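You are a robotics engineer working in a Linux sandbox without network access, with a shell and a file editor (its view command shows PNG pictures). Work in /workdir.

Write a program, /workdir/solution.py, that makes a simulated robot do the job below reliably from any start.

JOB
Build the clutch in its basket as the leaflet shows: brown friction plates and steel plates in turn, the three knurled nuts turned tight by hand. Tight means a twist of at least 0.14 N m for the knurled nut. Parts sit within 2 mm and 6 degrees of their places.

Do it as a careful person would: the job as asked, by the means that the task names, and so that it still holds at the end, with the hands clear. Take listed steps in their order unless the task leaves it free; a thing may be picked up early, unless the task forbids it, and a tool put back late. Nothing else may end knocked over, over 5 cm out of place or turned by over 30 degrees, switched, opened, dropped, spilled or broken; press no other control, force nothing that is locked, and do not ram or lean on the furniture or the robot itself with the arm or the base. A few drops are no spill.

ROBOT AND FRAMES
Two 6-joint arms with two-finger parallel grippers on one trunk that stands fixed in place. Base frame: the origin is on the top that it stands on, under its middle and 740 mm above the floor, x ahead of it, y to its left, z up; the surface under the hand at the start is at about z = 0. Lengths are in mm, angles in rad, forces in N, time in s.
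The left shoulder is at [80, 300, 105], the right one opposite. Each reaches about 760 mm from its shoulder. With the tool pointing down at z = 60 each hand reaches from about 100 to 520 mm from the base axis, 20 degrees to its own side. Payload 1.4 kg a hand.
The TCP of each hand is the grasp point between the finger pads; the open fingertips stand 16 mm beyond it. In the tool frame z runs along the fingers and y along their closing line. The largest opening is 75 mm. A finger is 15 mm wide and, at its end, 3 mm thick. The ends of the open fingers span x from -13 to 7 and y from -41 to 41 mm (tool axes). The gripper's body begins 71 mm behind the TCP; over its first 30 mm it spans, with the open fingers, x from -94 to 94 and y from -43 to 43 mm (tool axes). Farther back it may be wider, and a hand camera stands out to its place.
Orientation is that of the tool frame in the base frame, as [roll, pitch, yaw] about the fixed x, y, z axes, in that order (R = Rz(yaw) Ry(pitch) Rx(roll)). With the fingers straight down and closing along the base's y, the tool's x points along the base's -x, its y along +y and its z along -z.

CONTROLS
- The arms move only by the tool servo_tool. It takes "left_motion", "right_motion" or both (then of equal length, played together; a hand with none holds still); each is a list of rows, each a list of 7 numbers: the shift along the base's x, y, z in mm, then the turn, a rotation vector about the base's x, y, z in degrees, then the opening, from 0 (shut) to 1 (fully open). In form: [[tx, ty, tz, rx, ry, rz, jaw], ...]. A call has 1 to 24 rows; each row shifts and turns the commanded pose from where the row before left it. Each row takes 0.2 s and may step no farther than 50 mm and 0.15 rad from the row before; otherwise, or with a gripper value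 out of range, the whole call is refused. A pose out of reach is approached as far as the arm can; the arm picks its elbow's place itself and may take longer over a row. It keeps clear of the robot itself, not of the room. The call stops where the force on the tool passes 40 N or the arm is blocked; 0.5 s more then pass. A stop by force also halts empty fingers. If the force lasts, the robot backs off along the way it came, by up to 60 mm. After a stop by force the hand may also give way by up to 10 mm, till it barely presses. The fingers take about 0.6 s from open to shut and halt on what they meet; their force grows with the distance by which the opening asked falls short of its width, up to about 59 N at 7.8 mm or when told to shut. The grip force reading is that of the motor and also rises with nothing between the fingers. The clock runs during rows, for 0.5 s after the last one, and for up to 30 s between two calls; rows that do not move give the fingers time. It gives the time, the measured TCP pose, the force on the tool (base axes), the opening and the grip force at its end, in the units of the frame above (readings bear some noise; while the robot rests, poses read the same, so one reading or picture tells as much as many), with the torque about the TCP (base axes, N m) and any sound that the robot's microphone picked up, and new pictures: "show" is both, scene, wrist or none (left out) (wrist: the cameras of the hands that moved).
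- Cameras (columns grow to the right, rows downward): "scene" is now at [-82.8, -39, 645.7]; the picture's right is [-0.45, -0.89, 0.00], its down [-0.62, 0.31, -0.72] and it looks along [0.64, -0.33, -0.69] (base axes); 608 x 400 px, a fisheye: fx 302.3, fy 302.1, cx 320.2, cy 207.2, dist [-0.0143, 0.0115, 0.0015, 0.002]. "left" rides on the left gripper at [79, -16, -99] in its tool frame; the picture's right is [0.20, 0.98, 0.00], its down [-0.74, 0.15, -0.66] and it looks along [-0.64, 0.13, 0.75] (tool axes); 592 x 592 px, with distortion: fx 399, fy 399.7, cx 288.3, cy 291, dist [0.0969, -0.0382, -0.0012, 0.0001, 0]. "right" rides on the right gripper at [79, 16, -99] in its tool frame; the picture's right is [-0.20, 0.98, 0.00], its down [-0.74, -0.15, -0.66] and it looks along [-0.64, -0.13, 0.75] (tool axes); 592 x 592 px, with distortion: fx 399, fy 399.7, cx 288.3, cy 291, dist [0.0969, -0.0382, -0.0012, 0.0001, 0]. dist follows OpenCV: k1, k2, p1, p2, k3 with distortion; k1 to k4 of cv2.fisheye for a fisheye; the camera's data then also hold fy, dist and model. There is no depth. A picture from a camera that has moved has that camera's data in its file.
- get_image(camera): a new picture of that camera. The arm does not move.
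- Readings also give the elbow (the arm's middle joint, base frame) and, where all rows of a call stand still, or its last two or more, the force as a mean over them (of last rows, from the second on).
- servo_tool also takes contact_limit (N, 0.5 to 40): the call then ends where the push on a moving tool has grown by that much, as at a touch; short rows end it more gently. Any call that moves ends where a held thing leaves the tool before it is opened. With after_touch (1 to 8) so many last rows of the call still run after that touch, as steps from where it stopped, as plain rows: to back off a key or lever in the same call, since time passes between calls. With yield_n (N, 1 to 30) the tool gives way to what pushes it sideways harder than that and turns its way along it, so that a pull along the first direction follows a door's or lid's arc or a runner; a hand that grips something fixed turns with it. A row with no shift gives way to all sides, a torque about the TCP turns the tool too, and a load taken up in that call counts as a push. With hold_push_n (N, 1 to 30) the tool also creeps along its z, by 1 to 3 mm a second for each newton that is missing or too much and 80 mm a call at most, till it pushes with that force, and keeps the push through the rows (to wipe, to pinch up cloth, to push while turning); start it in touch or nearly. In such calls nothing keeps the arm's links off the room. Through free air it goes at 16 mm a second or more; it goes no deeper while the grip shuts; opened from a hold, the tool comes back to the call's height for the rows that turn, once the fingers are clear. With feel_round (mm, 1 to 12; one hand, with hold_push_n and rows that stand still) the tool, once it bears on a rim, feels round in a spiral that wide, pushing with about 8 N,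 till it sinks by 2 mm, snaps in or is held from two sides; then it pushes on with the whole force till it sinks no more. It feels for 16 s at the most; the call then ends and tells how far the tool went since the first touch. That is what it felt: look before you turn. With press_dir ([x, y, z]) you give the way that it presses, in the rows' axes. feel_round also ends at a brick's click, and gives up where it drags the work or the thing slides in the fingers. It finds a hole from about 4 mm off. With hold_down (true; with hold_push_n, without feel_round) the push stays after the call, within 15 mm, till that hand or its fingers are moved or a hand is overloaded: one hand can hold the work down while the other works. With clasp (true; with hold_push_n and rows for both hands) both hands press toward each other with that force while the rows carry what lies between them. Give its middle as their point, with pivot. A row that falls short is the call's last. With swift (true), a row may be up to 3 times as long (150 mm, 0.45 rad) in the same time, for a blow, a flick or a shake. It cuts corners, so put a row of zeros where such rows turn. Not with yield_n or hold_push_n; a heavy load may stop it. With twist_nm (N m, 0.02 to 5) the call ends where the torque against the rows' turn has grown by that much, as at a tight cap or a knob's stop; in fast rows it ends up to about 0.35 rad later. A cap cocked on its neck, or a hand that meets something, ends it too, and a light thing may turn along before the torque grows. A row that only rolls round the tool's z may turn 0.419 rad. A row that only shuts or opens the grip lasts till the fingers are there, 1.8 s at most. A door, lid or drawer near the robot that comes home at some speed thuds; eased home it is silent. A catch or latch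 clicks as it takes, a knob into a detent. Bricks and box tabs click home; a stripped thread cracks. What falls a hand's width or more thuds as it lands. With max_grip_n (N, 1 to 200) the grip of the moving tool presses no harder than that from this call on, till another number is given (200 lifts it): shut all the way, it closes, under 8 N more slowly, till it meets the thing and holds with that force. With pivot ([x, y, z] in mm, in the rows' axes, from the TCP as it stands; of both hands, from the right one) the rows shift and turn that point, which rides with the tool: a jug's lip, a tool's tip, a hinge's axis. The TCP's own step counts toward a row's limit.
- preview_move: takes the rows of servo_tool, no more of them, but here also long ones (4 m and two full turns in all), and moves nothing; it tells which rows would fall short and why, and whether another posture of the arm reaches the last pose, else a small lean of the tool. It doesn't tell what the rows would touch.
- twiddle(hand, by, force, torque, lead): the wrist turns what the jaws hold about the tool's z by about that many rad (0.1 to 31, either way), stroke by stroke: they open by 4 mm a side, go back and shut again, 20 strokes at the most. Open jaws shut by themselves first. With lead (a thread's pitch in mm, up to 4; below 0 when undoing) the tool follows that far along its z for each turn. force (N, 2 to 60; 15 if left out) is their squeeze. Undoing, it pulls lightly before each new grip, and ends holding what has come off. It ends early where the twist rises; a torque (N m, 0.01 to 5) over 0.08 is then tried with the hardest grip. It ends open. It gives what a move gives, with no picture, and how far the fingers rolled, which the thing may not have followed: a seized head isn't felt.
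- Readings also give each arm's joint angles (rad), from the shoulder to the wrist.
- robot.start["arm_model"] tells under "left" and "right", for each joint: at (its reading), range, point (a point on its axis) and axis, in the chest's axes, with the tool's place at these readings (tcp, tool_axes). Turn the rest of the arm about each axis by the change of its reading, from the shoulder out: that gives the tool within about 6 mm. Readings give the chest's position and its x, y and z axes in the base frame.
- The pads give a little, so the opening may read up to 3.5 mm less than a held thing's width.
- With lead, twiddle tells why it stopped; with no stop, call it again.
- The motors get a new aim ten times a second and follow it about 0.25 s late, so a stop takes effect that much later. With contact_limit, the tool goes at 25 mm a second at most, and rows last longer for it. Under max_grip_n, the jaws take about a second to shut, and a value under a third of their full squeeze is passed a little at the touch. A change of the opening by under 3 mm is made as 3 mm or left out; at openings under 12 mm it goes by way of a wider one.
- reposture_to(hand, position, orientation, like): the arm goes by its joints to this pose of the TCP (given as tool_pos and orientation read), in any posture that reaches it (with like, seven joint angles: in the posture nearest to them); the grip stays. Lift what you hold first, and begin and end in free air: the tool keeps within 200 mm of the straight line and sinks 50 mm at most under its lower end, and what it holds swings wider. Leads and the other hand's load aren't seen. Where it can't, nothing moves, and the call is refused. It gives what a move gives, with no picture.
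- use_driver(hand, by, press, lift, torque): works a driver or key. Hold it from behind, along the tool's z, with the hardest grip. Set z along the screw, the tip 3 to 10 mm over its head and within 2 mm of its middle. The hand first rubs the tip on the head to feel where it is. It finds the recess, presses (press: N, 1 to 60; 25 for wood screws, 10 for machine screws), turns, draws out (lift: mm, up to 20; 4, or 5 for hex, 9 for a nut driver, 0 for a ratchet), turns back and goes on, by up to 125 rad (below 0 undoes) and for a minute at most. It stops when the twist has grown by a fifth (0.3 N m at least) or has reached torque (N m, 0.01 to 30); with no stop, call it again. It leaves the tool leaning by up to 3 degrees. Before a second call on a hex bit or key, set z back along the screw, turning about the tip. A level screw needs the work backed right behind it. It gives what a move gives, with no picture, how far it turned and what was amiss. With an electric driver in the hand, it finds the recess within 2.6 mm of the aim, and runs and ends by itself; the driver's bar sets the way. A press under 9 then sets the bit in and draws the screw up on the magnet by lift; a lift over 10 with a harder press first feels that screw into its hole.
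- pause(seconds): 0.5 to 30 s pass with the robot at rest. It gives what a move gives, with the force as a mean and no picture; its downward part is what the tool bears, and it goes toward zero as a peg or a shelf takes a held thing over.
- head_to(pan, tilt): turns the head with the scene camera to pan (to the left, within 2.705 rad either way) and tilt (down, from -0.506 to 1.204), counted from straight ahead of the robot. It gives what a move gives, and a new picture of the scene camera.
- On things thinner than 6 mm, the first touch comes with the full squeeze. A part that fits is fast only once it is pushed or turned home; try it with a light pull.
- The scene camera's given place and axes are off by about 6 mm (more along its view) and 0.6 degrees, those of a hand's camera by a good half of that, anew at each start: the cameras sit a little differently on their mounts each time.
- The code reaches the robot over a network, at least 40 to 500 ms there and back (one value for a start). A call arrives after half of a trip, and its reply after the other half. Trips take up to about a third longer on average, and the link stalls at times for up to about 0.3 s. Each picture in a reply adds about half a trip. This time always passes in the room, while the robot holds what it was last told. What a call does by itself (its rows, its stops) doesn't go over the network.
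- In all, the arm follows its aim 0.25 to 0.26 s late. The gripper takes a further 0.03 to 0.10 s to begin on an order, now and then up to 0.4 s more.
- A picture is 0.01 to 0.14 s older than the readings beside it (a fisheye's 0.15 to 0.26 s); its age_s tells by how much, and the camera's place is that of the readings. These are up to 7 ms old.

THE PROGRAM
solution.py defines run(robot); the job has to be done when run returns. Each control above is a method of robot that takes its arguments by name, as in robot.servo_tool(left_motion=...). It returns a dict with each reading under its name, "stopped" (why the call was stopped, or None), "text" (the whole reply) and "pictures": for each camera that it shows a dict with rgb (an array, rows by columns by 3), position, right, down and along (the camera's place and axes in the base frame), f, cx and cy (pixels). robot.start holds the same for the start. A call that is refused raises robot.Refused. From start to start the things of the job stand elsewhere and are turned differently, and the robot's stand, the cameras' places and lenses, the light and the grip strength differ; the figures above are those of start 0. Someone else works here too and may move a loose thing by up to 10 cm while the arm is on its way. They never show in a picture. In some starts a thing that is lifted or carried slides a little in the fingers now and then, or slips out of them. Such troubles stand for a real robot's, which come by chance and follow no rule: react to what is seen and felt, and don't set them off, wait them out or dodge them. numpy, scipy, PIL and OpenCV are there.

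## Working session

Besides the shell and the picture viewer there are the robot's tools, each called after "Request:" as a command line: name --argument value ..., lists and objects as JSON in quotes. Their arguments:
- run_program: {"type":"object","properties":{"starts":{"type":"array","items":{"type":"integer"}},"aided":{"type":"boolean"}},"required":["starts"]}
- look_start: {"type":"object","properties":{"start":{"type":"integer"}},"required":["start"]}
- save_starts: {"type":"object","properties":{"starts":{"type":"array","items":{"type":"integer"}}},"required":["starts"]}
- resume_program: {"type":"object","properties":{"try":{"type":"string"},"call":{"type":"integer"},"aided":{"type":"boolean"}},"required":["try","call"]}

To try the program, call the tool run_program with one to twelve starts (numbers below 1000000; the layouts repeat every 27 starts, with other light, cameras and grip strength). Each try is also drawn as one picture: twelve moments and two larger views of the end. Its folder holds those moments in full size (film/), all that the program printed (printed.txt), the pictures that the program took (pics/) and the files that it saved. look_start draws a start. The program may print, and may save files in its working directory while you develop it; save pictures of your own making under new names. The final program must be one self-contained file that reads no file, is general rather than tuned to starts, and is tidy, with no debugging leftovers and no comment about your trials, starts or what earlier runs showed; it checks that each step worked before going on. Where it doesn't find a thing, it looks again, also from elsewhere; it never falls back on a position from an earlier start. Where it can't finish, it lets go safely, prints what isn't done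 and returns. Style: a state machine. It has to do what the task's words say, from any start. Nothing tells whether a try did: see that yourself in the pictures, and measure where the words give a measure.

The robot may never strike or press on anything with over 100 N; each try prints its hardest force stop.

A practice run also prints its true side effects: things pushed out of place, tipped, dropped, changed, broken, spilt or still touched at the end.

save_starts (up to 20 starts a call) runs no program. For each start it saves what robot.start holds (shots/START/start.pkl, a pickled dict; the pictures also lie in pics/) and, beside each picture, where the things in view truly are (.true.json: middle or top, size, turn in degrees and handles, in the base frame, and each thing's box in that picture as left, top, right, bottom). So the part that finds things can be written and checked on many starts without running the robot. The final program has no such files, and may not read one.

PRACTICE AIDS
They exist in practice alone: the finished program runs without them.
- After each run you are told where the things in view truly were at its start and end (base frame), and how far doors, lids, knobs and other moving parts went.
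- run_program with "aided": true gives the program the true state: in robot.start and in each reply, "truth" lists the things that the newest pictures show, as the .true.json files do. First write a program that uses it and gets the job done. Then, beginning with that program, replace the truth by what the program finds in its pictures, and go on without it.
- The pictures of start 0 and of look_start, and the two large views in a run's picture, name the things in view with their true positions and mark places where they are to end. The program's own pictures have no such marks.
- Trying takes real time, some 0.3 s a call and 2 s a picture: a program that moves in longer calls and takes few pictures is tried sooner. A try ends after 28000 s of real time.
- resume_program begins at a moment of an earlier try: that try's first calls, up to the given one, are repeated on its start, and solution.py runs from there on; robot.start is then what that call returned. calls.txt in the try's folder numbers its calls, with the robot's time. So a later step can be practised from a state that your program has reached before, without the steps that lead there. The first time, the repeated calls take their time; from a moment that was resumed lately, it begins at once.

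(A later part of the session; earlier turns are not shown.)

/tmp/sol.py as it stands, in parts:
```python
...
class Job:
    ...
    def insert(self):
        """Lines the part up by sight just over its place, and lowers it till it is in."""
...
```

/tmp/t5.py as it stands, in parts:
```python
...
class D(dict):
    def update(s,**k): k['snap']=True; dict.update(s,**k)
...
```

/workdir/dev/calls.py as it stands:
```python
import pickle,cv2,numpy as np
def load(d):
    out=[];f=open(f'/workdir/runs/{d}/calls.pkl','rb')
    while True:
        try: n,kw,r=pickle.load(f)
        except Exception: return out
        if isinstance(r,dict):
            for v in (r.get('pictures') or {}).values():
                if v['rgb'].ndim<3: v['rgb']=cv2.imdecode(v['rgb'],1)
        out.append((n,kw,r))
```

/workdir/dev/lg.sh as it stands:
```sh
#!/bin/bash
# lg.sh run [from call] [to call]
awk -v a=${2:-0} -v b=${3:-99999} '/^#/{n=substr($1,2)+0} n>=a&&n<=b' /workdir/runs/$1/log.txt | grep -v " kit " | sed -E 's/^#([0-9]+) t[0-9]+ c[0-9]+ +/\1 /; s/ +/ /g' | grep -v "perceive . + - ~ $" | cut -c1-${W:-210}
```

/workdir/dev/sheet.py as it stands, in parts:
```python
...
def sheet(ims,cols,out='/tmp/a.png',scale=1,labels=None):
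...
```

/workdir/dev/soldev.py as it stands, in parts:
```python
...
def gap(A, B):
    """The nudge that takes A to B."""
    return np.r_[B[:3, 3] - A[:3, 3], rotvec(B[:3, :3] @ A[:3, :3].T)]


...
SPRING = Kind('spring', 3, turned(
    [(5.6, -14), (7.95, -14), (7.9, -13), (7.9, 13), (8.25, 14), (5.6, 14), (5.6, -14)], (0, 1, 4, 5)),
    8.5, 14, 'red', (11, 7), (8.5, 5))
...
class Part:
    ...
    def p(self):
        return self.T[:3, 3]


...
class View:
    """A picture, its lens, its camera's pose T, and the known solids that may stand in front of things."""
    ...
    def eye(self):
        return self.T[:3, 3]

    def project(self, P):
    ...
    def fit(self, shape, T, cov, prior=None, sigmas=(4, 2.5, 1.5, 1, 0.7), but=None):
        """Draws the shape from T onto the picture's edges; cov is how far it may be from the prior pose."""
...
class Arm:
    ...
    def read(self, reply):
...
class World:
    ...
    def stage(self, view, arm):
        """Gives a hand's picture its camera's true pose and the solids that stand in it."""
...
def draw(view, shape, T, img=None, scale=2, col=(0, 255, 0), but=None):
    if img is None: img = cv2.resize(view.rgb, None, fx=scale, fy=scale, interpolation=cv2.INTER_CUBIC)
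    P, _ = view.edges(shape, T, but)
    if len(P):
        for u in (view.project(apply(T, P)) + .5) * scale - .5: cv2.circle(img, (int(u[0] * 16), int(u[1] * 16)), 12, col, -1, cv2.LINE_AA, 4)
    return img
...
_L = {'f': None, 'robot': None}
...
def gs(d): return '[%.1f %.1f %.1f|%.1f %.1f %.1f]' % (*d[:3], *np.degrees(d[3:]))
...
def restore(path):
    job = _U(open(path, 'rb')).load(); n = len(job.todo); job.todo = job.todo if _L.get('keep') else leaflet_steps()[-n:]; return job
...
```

```bash
cd /workdir; W=230 dev/lg.sh 015_start13 | grep -v " grip " | cut -c1-200; python - <<'E'
import sys; sys.path.insert(0,'dev')
from calls import load
c=load('015_start13')
r=c[-1][2]
print([t for t in r['truth']if 'nut' in t['name'] or 'basket' in t['name']] if isinstance(r['truth'],list) else r['truth'].keys())
print(c[-8][2]['text'][-600:])
E
```

```text
1 first None err [-0.0 2.1 2.3|0.1 -0.4 0.4] tw 0.00 F [-2.1 -0.8 0.8] w18.6 g 51.9 q6 1.96 []
2 [-120, -116, -112, -108, -104, -100, -96, -92, -88, -84, -80, -76, -72, -68, -64, -60, -56, -52, -48, -44, -40, -36, -32, -28, -24, -20, -16, -12, -8, -4, 0, 4, 8, 12, 16, 20, 24, 28, 32, 36, 40, 44
5 see 0.64 (-12.9,23.1,105.8 t0 y0) TRUE(-13.0,23.0,106.0 t0 y115 z[99.0, 113.0])
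6 back None err [0.4 0.1 -0.8|-0.3 -0.1 -0.3] tw -0.07 F [-1. 0.1 -0.6] w35.6 g 0.0 q6 -1.89 []
7 shut None err [1.5 0.4 -1.1|0.2 -0.2 -0.3] tw -0.01 F [-0.8 0.8 -0.7] w19.3 g 8.9 q6 -1.89 []
8 turn 240 None err [-0.4 1.2 -1.1|-0.0 0.4 0.1] tw 0.10 F [3.2 2.1 1.3] w19.3 g 8.8 q6 1.99 []
10 back None err [1.5 0.8 -0.5|0.2 0.2 0.1] tw -0.07 F [-1.2 -0.8 -0.1] w36.3 g 0.0 q6 -1.90 []
11 shut None err [1.1 0.8 -0.7|0.1 0.1 -0.1] tw -0.02 F [1. 1.8 1. ] w19.1 g 13.8 q6 -1.90 []
12 turn 240 None err [0.2 0.2 -0.8|0.2 0.0 0.0] tw 0.05 F [4.3 2.1 1.5] w19.1 g 13.6 q6 1.99 []
14 back None err [-0.6 0.8 -1.3|-0.0 -0.0 0.2] tw -0.06 F [3.1 3.3 2.3] w36.1 g 0.0 q6 -1.89 []
15 see 0.61 (-12.9,22.9,104.7 t0 y0) TRUE(-13.4,22.8,104.0 t0 y-2 z[97.0, 111.0])
16 shut None err [-1.3 0.6 -1.0|0.4 -0.0 0.1] tw 0.00 F [-1.2 -0.9 -0.1] w19.1 g 13.6 q6 -1.90 []
17 turn 240 None err [-0.4 -0.3 -1.2|-0.5 0.2 -0.1] tw 0.06 F [3. 0.8 0.7] w19.1 g 13.4 q6 1.99 []
19 back None err [0.7 0.1 -0.4|0.1 0.0 -0.2] tw -0.01 F [2.2 3.2 1.7] w36.1 g 0.2 q6 -1.89 []
20 shut None err [0.8 0.2 -0.7|0.1 0.0 -0.0] tw -0.02 F [0.7 0.5 1. ] w19.1 g 13.6 q6 -1.90 []
21 turn 240 None err [-0.3 0.1 -0.7|0.1 0.1 0.1] tw 0.07 F [4.5 2.8 2.1] w19.1 g 13.9 q6 1.99 []
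23 back None err [0.0 -0.4 -1.1|-0.1 -0.0 -0.1] tw -0.08 F [-2.9 -1.8 -2.2] w36.1 g 0.1 q6 -1.89 []
24 shut None err [-0.1 0.2 -0.5|0.2 -0.1 0.1] tw -0.01 F [-0.6 1.4 0.4] w19.1 g 13.3 q6 -1.90 []
25 turn 240 None err [-0.0 -0.6 -0.6|-0.2 0.4 0.3] tw 0.06 F [ 0.7 0.9 -0.5] w19.1 g 13.5 q6 1.98 []
27 back None err [-0.4 0.2 -0.7|0.1 0.0 -0.2] tw -0.05 F [1.4 3.1 1.8] w36.1 g 0.0 q6 -1.89 []
28 see 0.63 (-12.8,22.9,102.7 t1 y0) TRUE(-13.0,23.0,103.0 t0 y-1 z[96.0, 110.0])
29 shut None err [-0.4 0.5 -0.5|-0.1 0.0 0.4] tw -0.04 F [-0.5 0.7 1. ] w19.1 g 13.1 q6 -1.90 []
30 turn 240 None err [-0.6 0.3 -0.8|-0.3 0.3 0.2] tw 0.08 F [-3.8 -2.9 -0.6] w19.1 g 13.3 q6 1.99 []
32 back None err [0.1 0.3 -0.2|-0.2 -0.1 0.3] tw -0.06 F [1. 1.8 0.7] w36.1 g 0.1 q6 -1.90 []
33 shut None err [-0.3 0.4 -0.6|0.2 -0.2 -0.0] tw 0.02 F [-0.9 -0.2 -0.6] w19.3 g 7.2 q6 -1.89 []
34 turn 240 None err [0.2 -1.4 -0.9|-0.0 0.1 -0.2] tw -0.01 F [-4. -1.3 0.5] w19.1 g 14.6 q6 1.99 []
36 back None err [0.5 -0.6 -0.9|0.0 -0.2 -0.2] tw -0.08 F [ 1.1 3.3 -0.7] w36.1 g 0.1 q6 -1.89 []
37 shut None err [-0.2 0.3 -1.5|0.3 0.2 -0.0] tw 0.05 F [0. 0. 0.2] w19.1 g 14.4 q6 -1.90 []
38 turn 240 None err [0.0 -0.7 -1.4|-0.5 0.3 0.5] tw 0.06 F [2.1 3.4 1.5] w19.1 g 13.9 q6 1.98 []
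40 back None err [0.8 0.5 -0.7|0.0 0.1 0.1] tw -0.06 F [-1. -0.7 -0.4] w36.1 g 0.0 q6 -1.90 []
41 see 0.61 (-12.8,22.9,100.6 t1 y0) TRUE(-13.0,23.0,101.0 t0 y2 z[94.0, 108.0])
42 shut None err [-0.1 0.5 -0.5|0.1 0.1 0.1] tw -0.01 F [0.8 1.3 0.9] w19.1 g 14.2 q6 -1.89 []
43 CUT stopped in row 14 (right hand): the torque grew by the amount asked; the commanded pose is now the measured one
43 turn 225 stopped in row 14 (right hand): the torque grew by the amount asked; the commanded pose is now the measured one err [-0.8 -0.5 -0.7|-0.5 -0.0 0.0] tw -0.09 F [-1.3 -0.5 0.4] w19.1 g 14.0 q
43 2, 116.3] right_orientation: [3.1, 0.0, 1.948] right_ft_force: [-1.3, -0.5, 0.4] right_moment: [0.11 ints allow a turn about the tool's z of: [0.175, -4.014]
chest position: [-0.0, -0.0, 105.0]
chest axes: [[1.0, 0.0, 0.0], [0.0, 1.0, 0.0], [0.0, 0.0, 1.0]]
head pan, tilt: [-0.154, 1.201]
stopped in row 14 (right hand): the torque grew by the amount asked; the commanded pose is now the measured one
45 back None err [-0.6 0.8 -0.3|-0.0 0.1 0.4] tw -0.07 F [-3.6 -2.3 -2.3] w36.1 g 0.1 q6 -1.90 []
46 see 0.60 (-12.9,22.9,99.9 t0 y0) TRUE(-13.0,23.0,100.0 t0 y147 z[93.0, 107.0])
47 shut None err [-0.3 0.7 -0.2|-0.3 0.0 0.7] tw 0.03 F [-0.2 -0.1 0.9] w18.9 g 14.9 q6 -1.90 []
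48 turn 40 None err [-0.0 0.8 -0.3|0.5 -0.2 1.3] tw 0.12 F [ 0.5 0.9 -0.3] w19.1 g 15.0 q6 -1.21 []
48 1.5, 116.9] right_orientation: [-3.074, 0.024, -1.082] right_ft_force: [0.5, 0.9, -0.3] right_moment right_joint angles: [0.848, 0.003, 0.0, 1.852, 1.213, 1.573, -1.211]
right_elbow: [74.2, -284.1, 369.0]
right joints allow a turn about the tool's z of: [3.491, -0.698]
chest position: [-0.0, -0.0, 105.0]
chest axes: [[1.0, 0.0, 0.0], [0.0, 1.0, 0.0], [0.0, 0.0, 1.0]]
head pan, tilt: [-0.154, 1.201]
50 back None err [0.5 -0.5 0.0|0.0 -0.1 0.0] tw -0.01 F [0.9 2. 0.1] w36.1 g 0.0 q6 -1.90 []
51 see 0.60 (-12.8,23.0,100.0 t0 y-0) TRUE(-13.0,23.0,100.0 t0 y139 z[93.0, 107.0])
52 shut None err [0.9 -0.0 -0.8|0.2 -0.3 0.4] tw 0.01 F [0.4 1.9 1.6] w18.9 g 20.1 q6 -1.90 []
53 turn 40 None err [0.1 0.1 -1.1|0.2 -0.0 0.8] tw 0.08 F [-3.9 -2.4 -0.5] w18.9 g 20.1 q6 -1.20 []
53 , 116.2] right_orientation: [-3.079, 0.022, -1.091] right_ft_force: [-3.9, -2.4, -0.5] right_moment: 
right_joint angles: [0.845, 0.009, 0.0, 1.85, 1.216, 1.573, -1.204]
right_elbow: [75.2, -283.0, 369.0]
right joints allow a turn about the tool's z of: [3.491, -0.698]
chest position: [-0.0, -0.0, 105.0]
chest axes: [[1.0, 0.0, 0.0], [0.0, 1.0, 0.0], [0.0, 0.0, 1.0]]
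head pan, tilt: [-0.154, 1.201]
55 back None err [-0.6 -0.7 -1.5|0.1 -0.1 -0.1] tw -0.05 F [0.5 1.4 0.8] w35.9 g 0.0 q6 -1.89 []
56 see 0.61 (-12.8,22.9,100.0 t1 y0) TRUE(-13.0,23.0,100.0 t0 y131 z[93.0, 107.0])
57 shut None err [0.1 -0.3 -1.3|0.4 -0.2 0.2] tw 0.06 F [-3. -2.7 0.4] w18.9 g 30.7 q6 -1.90 []
58 turn 40 None err [0.4 1.0 -1.4|0.3 -0.2 1.9] tw 0.33 F [-3.3 -4.8 -1.3] w18.9 g 31.2 q6 -1.22 []
58 , 115.9] right_orientation: [-3.075, 0.022, -1.071] right_ft_force: [-3.3, -4.8, -1.3] right_moment: right_joint angles: [0.848, 0.005, 0.0, 1.854, 1.211, 1.573, -1.222]
right_elbow: [74.2, -283.9, 368.9]
right joints allow a turn about the tool's z of: [3.491, -0.698]
chest position: [-0.0, -0.0, 105.0]
chest axes: [[1.0, 0.0, 0.0], [0.0, 1.0, 0.0], [0.0, 0.0, 1.0]]
head pan, tilt: [-0.154, 1.201]
60 see 0.62 (-12.5,22.8,100.6 t0 y0) TRUE(-13.0,23.0,100.0 t0 y112 z[93.0, 107.0])
62 see 0.66 (-12.6,22.9,100.6 t1 y-0) TRUE(-13.0,23.0,100.0 t0 y112 z[93.0, 107.0])
[{'name': 'knurled nut', 'centre': [277.0, -127.0, 100.0], 'size': [20.0, 20.0, 14.0], 'yaw': 112.0, 'tilt': 0, 'foot_top_z': [93.0, 107.0]}]
ip_force: 0.1
left_joint angles: [-1.7, 0.044, 0.0, 1.511, 1.447, 1.571, -0.003]
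left_elbow: [56.2, 330.9, 369.1]
right_tool_pos: [274.0, -123.6, 117.1]
right_orientation: [-3.077, -0.021, -0.409]
right_ft_force: [0.5, 1.4, 0.8]
right_moment: [0.03, 0.03, -0.05]
right_width: 35.9
right_grip_force: 0.0
right_joint angles: [0.84, -0.106, 0.0, 1.963, 1.216, 1.569, -1.894]
right_elbow: [54.9, -306.0, 368.1]
right joints allow a turn about the tool's z of: [4.189, 0.0]
chest position: [-0.0, -0.0, 105.0]
chest axes: [[1.0, 0.0, 0.0], [0.0, 1.0, 0.0], [0.0, 0.0, 1.0]]
head pan, tilt: [-0.154, 1.201]
```

```bash
cd /workdir && python - <<'E'
import sys; sys.path.insert(0,'dev')
from calls import load
for run in ('014_start13','015_start13','014_start6','014_start2'):
    c=load(run);o=[];last=None
    for i,(n,k,r) in enumerate(c):
        if isinstance(r,dict):
            for t in r.get('truth') or []:
                if 'basket' in t['name']: o.append((i,t['yaw']));last=t
    print(run,o,last)
E
ls runs/015_start13; tail -5 runs/015_start13/calls.txt | cut -c1-200
```

```text
014_start13 [(15, -90.0), (16, -90.0), (17, -90.0), (18, -90.0), (19, -90.0), (20, -90.0), (21, -90.0), (22, -90.0), (27, -90.0), (28, -90.0), (29, -90.0), (30, -90.0), (31, -90.0), (32, -90.0), (33, -90.0), (34, -90.0), (79, -90.0), (80, -90.0), (81, -90.0), (82, -90.0), (83, -90.0), (84, -90.0), (85, -90.0), (86, -90.0), (87, -90.0), (88, -90.0), (89, -90.0), (90, -90.0), (152, -91.0), (153, -91.0), (156, -91.0), (159, -91.0), (160, -91.0)] {'name': 'clutch basket', 'centre': [290.0, -150.0, 55.0], 'size': [127.0, 127.0, 95.0], 'yaw': -91.0, 'tilt': 0, 'foot_top_z': [7.0, 102.0]}
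015_start13 [(15, -91.0), (16, -91.0), (17, -91.0), (18, -91.0), (19, -91.0), (20, -91.0), (21, -91.0), (22, -91.0), (23, -91.0), (24, -90.0), (25, -90.0), (26, -90.0), (27, -90.0), (28, -90.0), (29, -90.0), (30, -90.0), (31, -90.0), (32, -90.0), (33, -90.0), (34, -90.0), (35, -90.0), (36, -90.0), (37, -90.0), (38, -90.0), (39, -90.0), (40, -90.0), (41, -90.0), (42, -90.0), (43, -90.0), (44, -90.0), (45, -90.0), (46, -90.0), (47, -90.0), (48, -90.0), (49, -90.0), (50, -90.0), (51, -90.0), (52, -90.0), (53, -90.0), (54, -90.0), (55, -90.0), (56, -90.0), (57, -90.0), (58, -92.0), (59, -92.0)] {'name': 'clutch basket', 'centre': [290.0, -150.0, 55.0], 'size': [127.0, 127.0, 95.0], 'yaw': -92.0, 'tilt': 0, 'foot_top_z': [7.0, 102.0]}
014_start6 [(9, -90.0), (10, -90.0), (11, -90.0), (12, -90.0), (13, -90.0), (14, -90.0), (15, -90.0), (16, -90.0), (17, -90.0), (18, -90.0), (23, -90.0), (24, -90.0), (25, -90.0), (26, -90.0), (27, -90.0), (28, -90.0), (29, -90.0), (30, -90.0), (31, -90.0), (32, -90.0), (35, -90.0), (36, -90.0), (37, -90.0), (38, -90.0), (39, -90.0), (44, -90.0), (45, -90.0), (46, -90.0), (47, -90.0), (48, -90.0), (49, -90.0), (50, -90.0), (51, -90.0), (52, -90.0), (53, -90.0), (54, -90.0), (57, -90.0), (58, -90.0), (59, -90.0), (60, -90.0), (61, -90.0), (66, -90.0), (67, -90.0), (70, -90.0), (71, -90.0), (72, -90.0), (73, -90.0), (74, -90.0), (75, -90.0), (85, -90.0), (86, -90.0), (87, -90.0), (88, -90.0), (89, -90.0), (90, -90.0), (91, -90.0), (92, -90.0), (102, -90.0), (103, -90.0), (104, -90.0), (105, -90.0), (106, -90.0), (107, -90.0), (112, -90.0), (113, -90.0), (114, -90.0)] {'name': 'clutch basket', 'centre': [290.0, -300.0, 55.0], 'size': [127.0, 127.0, 95.0], 'yaw': -90.0, 'tilt': 0, 'foot_top_z': [7.0, 102.0]}
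014_start2 [] None
calls.pkl
calls.txt
film
film.png
log.txt
pics
printed.txt
solution.py
223 483.4 s servo_tool
224 485.0 s servo_tool
225 485.9 s servo_tool
226 487.6 s servo_tool
227 488.5 s servo_tool
```

```bash
cd /workdir && cat > /tmp/t7.py <<'E'
import sys; sys.path.insert(0,'/workdir/dev')
import soldev as S; from soldev import *
from calls import load; from sheet import sheet
c=load('014_start13')
class R: n=0;last={}
S._L.update(robot=R,path='/tmp/x.txt',keep=True)
job=restore('/workdir/runs/014_start13/snap/0090_insert.pkl');w=job.world;arm=job.arm;p=w.load;h0=w.held.copy();ims=[];lab=[]
for i in(89,91,93):
    arm.read(c[i][2]);v=View(c[i][2]['pictures']['right']);w.held=h0;w.stage(v,arm);T0=p.T
    for sig in((6,4,2.5,1.5,1,.7),(1.5,1,.7)):
        tool=arm.tool();frame=np.kron(np.eye(2),tool[:3,:3]);cov=frame@np.diag(np.r_[2,.5,2,radians([2,6,2])]**2)@frame.T
        f=v.fit(SPRING.shape,T0,cov,sigmas=sig,but=p);img=draw(v,SPRING.shape,f.T,None,4,but=p);u=(v.project(T0[:3,3])*4).astype(int)
        ims.append(img[u[1]-230:u[1]+230,u[0]-150:u[0]+150][::-1,::-1]);lab.append('%d %.2f %s'%(i,f.score,gs(gap(h0,inv(tool)@f.T))))
sheet(ims,6,labels=lab)
E
python /tmp/t7.py
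```

```text
(no output)
```

View /tmp/a.png

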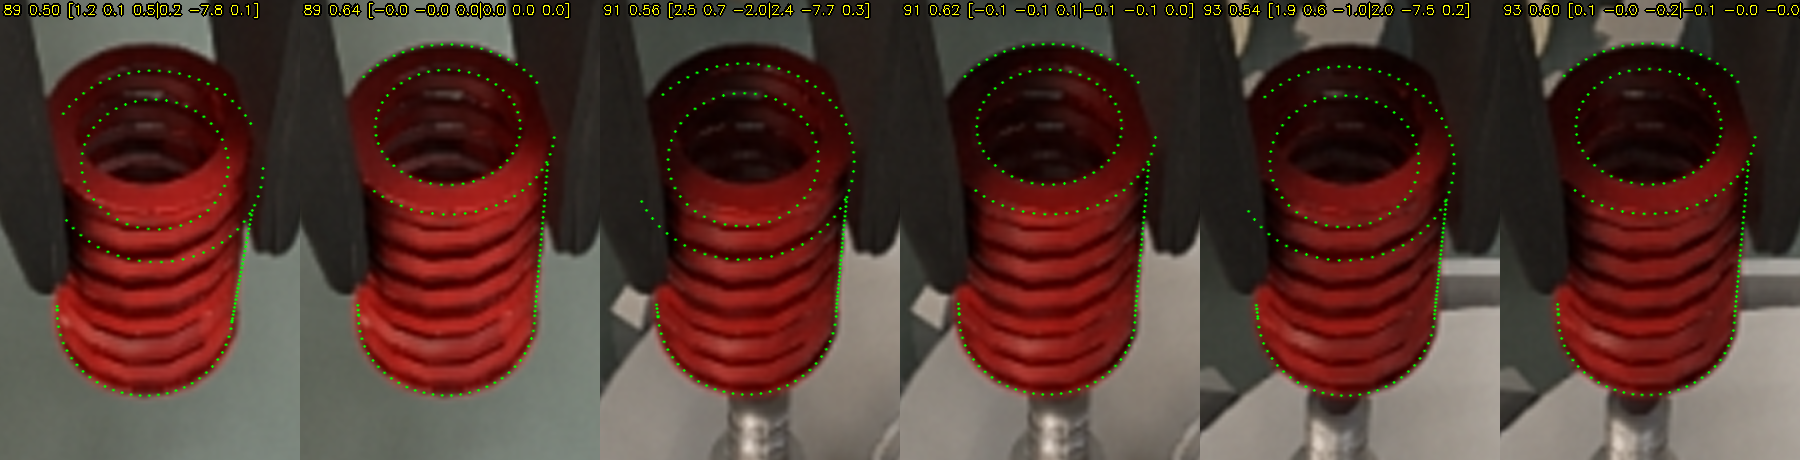

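```bash
cd /workdir && python - <<'E'
import sys; sys.path.insert(0,'dev')
from calls import load; from sheet import sheet
c=load('014_start6');ims=[]
for i in (35,36,37,57,58,59,110,111,112):
    r=c[i][2];print(i,r['right_tool_pos'],r['right_width'],r['right_grip_force'],r['right_ft_force'],r['stopped'],[k for k in r if not k.startswith(('left', 'right', 'chest', 'truth', 'text', 'head', 'clock', 'pictures', 'stopped'))],[(t['centre'],t['tilt']) for t in r['truth'] if 'fric' in t['name'] and t['centre'][2]>30])
for i in (35,37,59,112): ims.append(c[i][2]['pictures']['right']['rgb'][::-1,::-1][150:,60:540])
sheet(ims,4)
E
```

```text
35 [290.0, -299.0, 81.7] 71.4 0.0 [-0.1, -1.0, 1.5] None [] [([290.0, -299.0, 68.0], 0)]
36 [290.8, -300.2, 71.5] 74.7 0.0 [1.3, -0.5, 1.4] None [] [([290.0, -299.0, 52.0], 8)]
37 [290.7, -300.2, 71.5] 74.7 0.0 [0.5, -0.4, 1.0] None [] [([290.0, -299.0, 52.0], 8)]
57 [289.0, -300.9, 81.0] 71.0 0.1 [0.2, 0.8, 0.3] None [] [([290.0, -299.0, 38.0], 0), ([290.0, -300.0, 68.0], 0)]
58 [288.7, -300.3, 71.8] 71.0 0.1 [0.0, -0.4, 1.4] None [] [([290.0, -299.0, 38.0], 0), ([289.0, -300.0, 59.0], 0)]
59 [288.6, -300.4, 71.9] 75.1 0.0 [-0.5, 0.9, 0.1] None [] [([290.0, -299.0, 38.0], 0), ([290.0, -299.0, 41.0], 0)]
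110 [289.7, -301.1, 82.0] 71.4 0.0 [0.4, 0.0, -0.1] None [] [([290.0, -301.0, 69.0], 0), ([290.0, -299.0, 44.0], 0), ([290.0, -299.0, 38.0], 0), ([290.0, -299.0, 41.0], 0)]
111 [290.2, -300.7, 72.5] 71.4 0.0 [-0.1, 0.2, 0.9] None [] [([290.0, -301.0, 59.0], 0), ([290.0, -299.0, 44.0], 0), ([290.0, -299.0, 38.0], 0), ([290.0, -299.0, 41.0], 0)]
112 [290.2, -300.7, 72.6] 71.4 0.0 [0.3, -0.6, 0.8] None [] [([290.0, -301.0, 59.0], 0), ([290.0, -299.0, 44.0], 0), ([290.0, -299.0, 38.0], 0), ([290.0, -299.0, 41.0], 0)]
```

```bash
cd /workdir && wc -l src/*.py dev/*.py && cat build.sh
```

```text
   105 src/a_geometry.py
   264 src/b_shapes.py
   207 src/c_vision.py
   184 src/d_arm.py
   380 src/e_plan.py
   260 src/f_find.py
   243 src/g_world.py
   390 src/h_job.py
    10 dev/calls.py
    30 dev/cam.py
    36 dev/dims.py
    52 dev/dry.py
     2 dev/ed.py
    48 dev/exp1.py
    26 dev/exp2.py
    64 dev/exp_common.py
    36 dev/kin.py
    20 dev/kin0.py
    19 dev/lay.py
    27 dev/logproxy.py
     7 dev/ls.py
    35 dev/m_basket.py
    12 dev/m_cal.py
    14 dev/m_finger.py
    46 dev/m_nut.py
    36 dev/m_plates.py
    37 dev/m_small.py
    23 dev/m_survey.py
     5 dev/m_try.py
    28 dev/measure.py
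    45 dev/ptest.py
   144 dev/shape.py
    11 dev/sheet.py
  2033 dev/sol.py
  2156 dev/soldev.py
    18 dev/stagecache.py
    96 dev/trace.py
  7149 total
#!/bin/bash
# build.sh [dev main file]  -> solution.py ; dev/sol.py = src only ; dev/soldev.py = src + trace
cd /workdir
cat src/[a-z]_*.py > dev/sol.py
cat dev/sol.py dev/logproxy.py dev/trace.py > dev/soldev.py
if [ -n "$1" ]; then cat dev/soldev.py "$1" > /tmp/sol.py; else cp dev/sol.py /tmp/sol.py; fi
python -m py_compile /tmp/sol.py && cp /tmp/sol.py solution.py
```

```bash
cd /workdir && cat src/a_geometry.py src/b_shapes.py
```

```text
"""Builds the clutch in its basket: plates, pressure plate, bearing, pin, springs, retainers and nuts.

Everything is reckoned in the frame of the work fixture: the origin on the table under the basket,
x toward the racks, z up. Edge models of the fixture and of the parts are fitted to the pictures;
the fits on the fixture also correct the arms' readings. A state machine finds each part, clears it,
takes it, lines it up over its place by sight, sets it and checks it.
"""
from dataclasses import dataclass, field
from itertools import product

import cv2
import numpy as np
from numpy import cos, pi, radians, sin
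from numpy.linalg import inv, norm
from scipy.spatial import ConvexHull, cKDTree

# ---------------------------------------------------------------- geometry

UP = np.array([0.0, 0.0, 1.0])
DOWN = np.diag([-1.0, 1.0, -1.0])


def unit(v):
    v = np.asarray(v, float)
    return v / (norm(v, axis=-1, keepdims=True) + 1e-12)


def rx(a):
    return np.array([[1, 0, 0], [0, cos(a), -sin(a)], [0, sin(a), cos(a)]])


def ry(a):
    return np.array([[cos(a), 0, sin(a)], [0, 1, 0], [-sin(a), 0, cos(a)]])


def rz(a):
    return np.array([[cos(a), -sin(a), 0], [sin(a), cos(a), 0], [0, 0, 1]])


def rot(v):
    return cv2.Rodrigues(np.array(v, float))[0]


def rotvec(R):
    v = np.array([R[2, 1] - R[1, 2], R[0, 2] - R[2, 0], R[1, 0] - R[0, 1]]) / 2
    c = (np.trace(R) - 1) / 2
    if c < -0.99:
        return cv2.Rodrigues(np.array(R, float))[0].ravel()
    return v * np.arctan2(norm(v), c) / norm(v) if norm(v) > 1e-9 else v


def swing(a, b):
    """The shortest turn that takes direction a to direction b."""
    a, b = unit(a), unit(b)
    axis = np.cross(a, b)
    if norm(axis) < 1e-6 and a @ b < 0:
        return rot(pi * unit(np.cross(a, [0.6, 0.8, 0.01])))
    return rot(unit(axis) * np.arctan2(norm(axis), a @ b))


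def pose(R=None, p=(0, 0, 0)):
    T = np.eye(4)
    T[:3, 3] = p
    if R is not None:
        T[:3, :3] = R
    return T


def apply(T, points):
    return np.asarray(points, float) @ T[:3, :3].T + T[:3, 3]


def nudge(T, d):
    """T shifted by d[:3] and turned about its own origin by d[3:]."""
    return pose(rot(d[3:]) @ T[:3, :3], T[:3, 3] + d[:3])


def gap(A, B):
    """The nudge that takes A to B."""
    return np.r_[B[:3, 3] - A[:3, 3], rotvec(B[:3, :3] @ A[:3, :3].T)]


def lifted(T, height):
    return pose(None, height * UP) @ T


def tilt(T):
    """Degrees between a thing's axis and the vertical."""
    return np.degrees(np.arccos(np.clip(T[2, 2], -1, 1)))


def spread(xy, z, lean, yaw):
    """A pose's covariance from its standard deviations in mm and degrees."""
    return np.diag(np.r_[xy, xy, z, radians([lean, lean, yaw])] ** 2)


def box(xs, ys, zs):
    """Corners of a box; the first four go round its face at zs[0]."""
    round_about = ((0, 0), (1, 0), (1, 1), (0, 1))
    return np.array([(xs[i], ys[j], z) for z in zs for i, j in round_about], float)


def faces(corners):
    return np.unique(ConvexHull(corners).equations.round(3), axis=0)


# ---------------------------------------------------------------- models of the things

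class Shape:
    """A solid of turned profiles and convex blocks, with points along the edges that show."""

    def __init__(self, step=1.5):
        self.step = step
        self.points, self.tangents = np.zeros((0, 3)), np.zeros((0, 3))
        self.cones, self.blocks, self.corners, self.skins = [], [], [], {}

    def edge(self, points, tangents):
        self.points = np.vstack([self.points, points])
        self.tangents = np.vstack([self.tangents, tangents])
        return self

    def circle(self, r, z, at=(0, 0), arc=(0, 360)):
        first, last = radians(arc)
        n = max(4, int(max(r, 3) * (last - first) / self.step))
        a = first + (np.arange(n) + 0.5) * (last - first) / n
        return self.edge(np.c_[at[0] + r * cos(a), at[1] + r * sin(a), 0 * a + z], np.c_[-sin(a), cos(a), 0 * a])

    def line(self, a, b):
        a, b = np.array(a, float), np.array(b, float)
        n = max(1, int(norm(b - a) / self.step + 0.37))
        return self.edge(a + np.outer((np.arange(n) + 0.5) / n, b - a), np.tile(unit(b - a), (n, 1)))

    def lathe(self, profile, rims, at=(0, 0), sides=True):
        """A profile of (r, z) turned about the vertical; rims lists the profile's points that show as edges."""
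        for k in rims:
            self.circle(*profile[k], at)
        self.cones += [(*at, *a, *b, sides) for a, b in zip(profile, profile[1:])]
        return self

    def block(self, corners, edges=(), turn=0):
        corners = np.array(corners, float) @ rz(radians(turn)).T
        self.corners.append(corners)
        self.blocks.append(faces(corners))
        for path in edges:
            for a, b in zip(path, path[1:]):
                self.line(corners[a], corners[b])
        return self

    def outline(self, eye):
        """Edge points and tangents, with the flanks of the turned solids as they show from the eye."""
        points, tangents = [self.points], [self.tangents]
        for x, y, r0, z0, r1, z1, sides in self.cones:
            if not sides or z1 - z0 < 1.4:
                continue
            e = eye[:2] - (x, y)
            k = (r0 + (r1 - r0) * (eye[2] - z0) / (z1 - z0)) / (norm(e) + 1e-9)
            if abs(k) >= 1:
                continue
            n = max(1, int((z1 - z0) / self.step + 0.37))
            for a in np.arctan2(e[1], e[0]) + np.array([-1, 1]) * np.arccos(k):
                low, high = (np.array([x + r * cos(a), y + r * sin(a), z]) for r, z in ((r0 + .02, z0), (r1 + .02, z1)))
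                points.append(low + np.outer((np.arange(n) + 0.5) / n, high - low))
                tangents.append(np.tile(unit(high - low), (n, 1)))
        return np.vstack(points), np.vstack(tangents)

    def hides(self, eye, P, grow=-0.15):
        """Which of the points P the solid hides from the eye."""
        length = norm(eye - P, axis=1)
        D = (eye - P) / length[:, None]
        hidden = np.zeros(len(P), bool)
        with np.errstate(all='ignore'):
            for x, y, r0, z0, r1, z1, _ in self.cones:
                X, Y = P[:, 0] - x, P[:, 1] - y
                if abs(z1 - z0) < 1e-3:
                    t = (z0 - P[:, 2]) / D[:, 2]
                    r = np.hypot(X + t * D[:, 0], Y + t * D[:, 1])
                    hidden |= (t > 0.5) & (t < length) & (r > min(r0, r1)) & (r < max(r0, r1))
                    continue
                slope = (r1 - r0) / (z1 - z0)
                r, w = r0 + slope * (P[:, 2] - z0), slope * D[:, 2]
                a, b = D[:, 0] ** 2 + D[:, 1] ** 2 - w * w, X * D[:, 0] + Y * D[:, 1] - r * w
                root = np.sqrt(b * b - a * (X * X + Y * Y - r * r))
                for t in ((root - b) / a, (-root - b) / a):
                    z = P[:, 2] + t * D[:, 2]
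                    hidden |= (t > 0.5) & (t < length) & (z > min(z0, z1)) & (z < max(z0, z1))
            for planes in self.blocks:
                d = planes[:, :3] @ D.T
                t = (grow - planes[:, :3] @ P.T - planes[:, 3:]) / np.where(np.abs(d) < 1e-9, 1e-9, d)
                hidden |= np.maximum(np.where(d < 0, t, 0).max(0), 0) < np.minimum(np.where(d < 0, 1e9, t).min(0), length)
        return hidden

    def skin(self, step):
        """Points all over the surface, about a step apart."""
        if step not in self.skins:
            points = []
            for x, y, r0, z0, r1, z1, _ in self.cones:
                for t in np.linspace(0, 1, int(np.hypot(r1 - r0, z1 - z0) / step) + 2):
                    r = r0 + t * (r1 - r0)
                    a = np.linspace(0, 2 * pi, int(2 * pi * r / step) + 6, endpoint=False)
                    points.append(np.c_[x + r * cos(a), y + r * sin(a), 0 * a + z0 + t * (z1 - z0)])
            for corners in self.corners:
                for a, b, c in corners[ConvexHull(corners).simplices]:
                    n = int(max(norm(a - b), norm(b - c), norm(c - a)) / step) + 2
                    s, t = (g.ravel() for g in np.meshgrid(*[np.linspace(0, 1, n)] * 2))
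                    points.append((a + np.outer(s, b - a) + np.outer(t, c - a))[s + t < 1.0001])
            points = np.vstack(points)
            self.skins[step] = points[np.unique((points / (0.6 * step)).round(), axis=0, return_index=True)[1]]
        return self.skins[step]

    def size(self):
        """Centre and radius of a ball round the solid."""
        if 'ball' not in self.skins:
            points = self.skin(8)
            centre = (points.min(0) + points.max(0)) / 2
            self.skins['ball'] = centre, norm(points - centre, axis=1).max() + 2
        return self.skins['ball']


POSTS = [rz(k * 2 * pi / 3) @ [26.45, 0, 0] for k in range(3)]
HUB_TOP, STUD_TOP, STACK_FLOOR = 57.45, 102.0, 36.5


def basket_shape():
    s = Shape().block(box((-67.85, 67.85), (-67.85, 67.85), (7, 0)), [(0, 1, 2, 3, 0)])
    for at in product((-60.4, 60.4), repeat=2):
        s.circle(4.2, 7.3, at)
    s.lathe([(63.5, 7), (63.5, 19), (58, 19), (58, 24), (0, 24)], (), sides=False)
    s.lathe([(51, 35.5), (51, STACK_FLOOR), (34.1, STACK_FLOOR), (34.1, 54.5), (32, HUB_TOP), (0, HUB_TOP)],
            (1, 3, 4), sides=False)
    levels = ((52.5, 8.93, 24), (57.55, 8.93, 24), (52.5, 8.93, 57.8), (57.55, 8.93, 57.8),
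              (55.15, 14.65, 62), (57.55, 14.65, 62))
    for k, side in product(range(6), (1, -1)):
        corners = []
        for r, half_slot, z in levels:
            a = pi / 6 - np.arcsin(half_slot / r)
            corners += [(r, 0, z), (r * cos(a), side * r * sin(a), z)]
        s.block(corners, [(1, 5, 9, 11, 7, 3), (4, 5, 7), (8, 9), (10, 11)], 60 * k)
    spline = [(r, y, z) for z in (STACK_FLOOR, 53.75) for r in (33.1, 37.8) for y in (-4.5, 4.5)]
    spline += [(r, y, HUB_TOP) for r in (33.5, 31.5) for y in (-0.6, 0.6)]
    for k in range(12):
        s.block(spline, [(2, 6, 8), (3, 7, 9), (6, 7), (2, 3)], 15 + 30 * k)
    for post in POSTS:
        s.lathe([(5, HUB_TOP), (5, 86.5), (3, 88.5), (3, 101.3), (2.3, STUD_TOP), (0, STUD_TOP)], (0, 1, 4), post[:2])
    return s


def stand_shape():
    s = Shape(2).lathe([(24, 0), (24, 3), (0, 3)], (1,)).circle(3, 3.2)
    for k in range(3):
        s.block(box((20, 55), (-3, 3), (12, 0)), [(0, 1, 2, 3, 0), (1, 5), (2, 6)], 120 * k)
    return s


def rack_shape():
    s = Shape(3).block(box((-22, 22), (-150, 150), (12, 0)), [(0, 1, 2, 3, 0)])
    for at in product((-16, 16), (-144, 144)):
        s.circle(2.7, 12.2, at)
    return s


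def friction_shape():
    s = Shape().lathe([(51, -1.5), (51, 1.5), (38.5, 1.5), (38.5, -1.5), (51, -1.5)], ())
    s.circle(50.3, 1.5).circle(39, 1.5)
    for k in range(6):
        s.block(box((50.4, 57.5), (-7.75, 7.75), (1.5, -1.5)), [(0, 1, 2, 3)], 30 + 60 * k)
    for k in range(24):
        R = rz(radians(15 * k + 0.9))
        s.line(R @ [39, 0, 1.5], R @ [50.3, 0, 1.5])
    return s


def steel_shape():
    s = Shape().lathe([(51, -1), (51, 1), (38.5, 1), (38.5, -1), (51, -1)], (0, 1))
    tooth = [(r, y, z) for z in (1, -1) for r, y in ((38.3, 3.65), (35, 3.25), (35, -3.25), (38.3, -3.65))]
    for k in range(12):
        s.circle(38.5, 1, arc=(30 * k + 5.4, 30 * k + 24.6)).block(tooth, [(0, 1, 2, 3)], 30 * k)
    return s


def pressure_shape():
    s = Shape().lathe([(0, -10), (51, -10), (51, -4), (15.7, -4), (15.7, 10), (14.3, 10), (13.3, 9), (13.3, 4), (0, 4)],
                      (1, 2, 3, 4, 5))
    for post in POSTS:
        s.circle(5.55, -4, post[:2])
    return s


def finger_shape(width):
    sections = ((16, -5, 7, 0, 2.8), (-10.5, -27.6, 6.6, 0.7, 7.7), (-35, -50.1, 6.9, 2.4, 17.6), (-71, -94, 7, 0, 18))
    s = Shape(1)
    for side in (1, -1):
        rings = [box((x0, x1), side * (width / 2 + np.array([y0, y1])), (z,)) for z, x0, x1, y0, y1 in sections]
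        for k, edges in enumerate(([(4, 0, 1, 2, 6)], [(0, 4), (2, 6)], [])):
            s.block(np.vstack(rings[k:k + 2]), edges)
    return s


def turned(profile, rims):
    return Shape(0.8).lathe(profile, rims)


@dataclass(eq=False)
class Kind:
    """A kind of part. Its origin is its middle, its z the axis that points up once it is built in."""
    name: str
    count: int
    shape: Shape
    radius: float
    half: float                 # half of its height
    colour: str
    bites: tuple                # how far below its top the fingertips reach, best first
    waist: tuple = None         # radius and middle height of the band that the fingers hold
    fold: int = 0               # degrees after which it looks the same again; 0 if it is round
    either_way: bool = True     # the same when upside down


FRICTION = Kind('friction plate', 4, friction_shape(), 51, 1.5, 'brown', (5.5, 2.6), fold=60)
STEEL = Kind('steel plate', 3, steel_shape(), 51, 1, 'metal', (5, 1.7), fold=30)
PRESSURE = Kind('pressure plate', 1, pressure_shape(), 51, 10, 'metal', (10, 7), (15.7, 4), 120, False)
BEARING = Kind('release bearing', 1, turned(
    [(4.9, -5), (12.3, -5), (13, -4.4), (13, 4.4), (12.9, 5), (10.6, 5), (7.3, 5), (4.9, 5), (4.9, -5)], (0, 1, 4, 5, 6, 7))
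    .circle(10.6, -5).circle(7.3, -5), 13, 5, 'metal', (5.5, 7.5, 3.8), (13, 0))
PIN = Kind('lifter pin', 1, turned(
    [(0, -10), (4.55, -10), (4.55, -1.1), (7.4, -1.1), (7.4, 8.9), (5.9, 9.85), (0, 9.85)], (1, 3, 5)),
    7.5, 10, 'grey', (9, 6), (7.5, 4), either_way=False)
SPRING = Kind('spring', 3, turned(
    [(5.6, -14), (7.95, -14), (7.9, -13), (7.9, 13), (8.25, 14), (5.6, 14), (5.6, -14)], (0, 1, 4, 5)),
    8.5, 14, 'red', (11, 7), (8.5, 5))
RETAINER = Kind('spring retainer', 3, turned(
    [(4.05, -2), (9.3, -2), (9.8, -1.6), (9.8, 1.6), (9.95, 2), (4.05, 2), (3.3, 0.8), (3.3, -0.8), (4.05, -2)], (0, 1, 4, 5)),
    10, 2, 'grey', (6.5, 3.6), (10, 0))
NUT = Kind('knurled nut', 3, turned(
    [(3, -7), (6.1, -7), (6.1, -3.4), (9.4, -3.4), (9.85, -2.8), (9.85, 6.4), (9.6, 7), (3, 7), (3, -7)], (0, 1, 2, 3, 6, 7)),
    10, 7, 'yellow', (9.5, 6), (10, 2), either_way=False)
PLATES = (FRICTION, STEEL, PRESSURE)
SMALL = (BEARING, PIN, SPRING, RETAINER, NUT)

BASKET, STAND, RACK = basket_shape(), stand_shape(), rack_shape()
STANDS = list(product((-110, 30), (-305, -165, 165, 305)))
FIXTURE = ([(BASKET, pose())] + [(STAND, pose(None, (x, y, 0))) for x, y in STANDS]
           + [(RACK, pose(None, (135, y, 0))) for y in (-240, 240)])
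POCKETS = {NUT: [(135, -y, 10) for y in (115, 165, 215)], RETAINER: [(135, y, 20) for y in (115, 165, 215)]}

# The bench that the fixture is screwed to, and what stands on it.
BENCH = np.array([(-360, -700), (420, 700)])
WALL = Shape().block(box((415, 440), (-760, 760), (0, 500)))
BINS = Shape().block(box((226, 405), (-625, -398), (0, 78)))
LEAFLET = Shape(5).block([(x, y, z) for x, z in ((0, 0), (134, 265), (193, 0)) for y in (-210, 210)], [(0, 1, 3, 2, 0)])
POLE = Shape().lathe([(52, 0), (52, 12), (32, 12), (32, 620), (0, 620)], ())
ARM_PLATE = Shape().block(box((-38, 38), (-104, 104), (0, 5)))
ARM_FOOT = Shape().lathe([(45, 0), (45, 110), (0, 110)], ())
ARM_COLUMN = Shape().lathe([(45, 0), (45, 70), (68, 140), (68, 420), (0, 420)], ())


@dataclass(eq=False)
class Part:
    kind: Kind
    T: np.ndarray
    sure: float = 0.0           # pixels to a millimetre in the best picture that its model has fitted
    view: np.ndarray = None     # the camera's pose in the last picture that showed it
    built: bool = False
    tries: int = 0
    moves: int = 0              # how often it has been put down
    barred: list = field(default_factory=list)   # tool poses that have failed on it

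    @property
    def p(self):
        return self.T[:3, 3]
```

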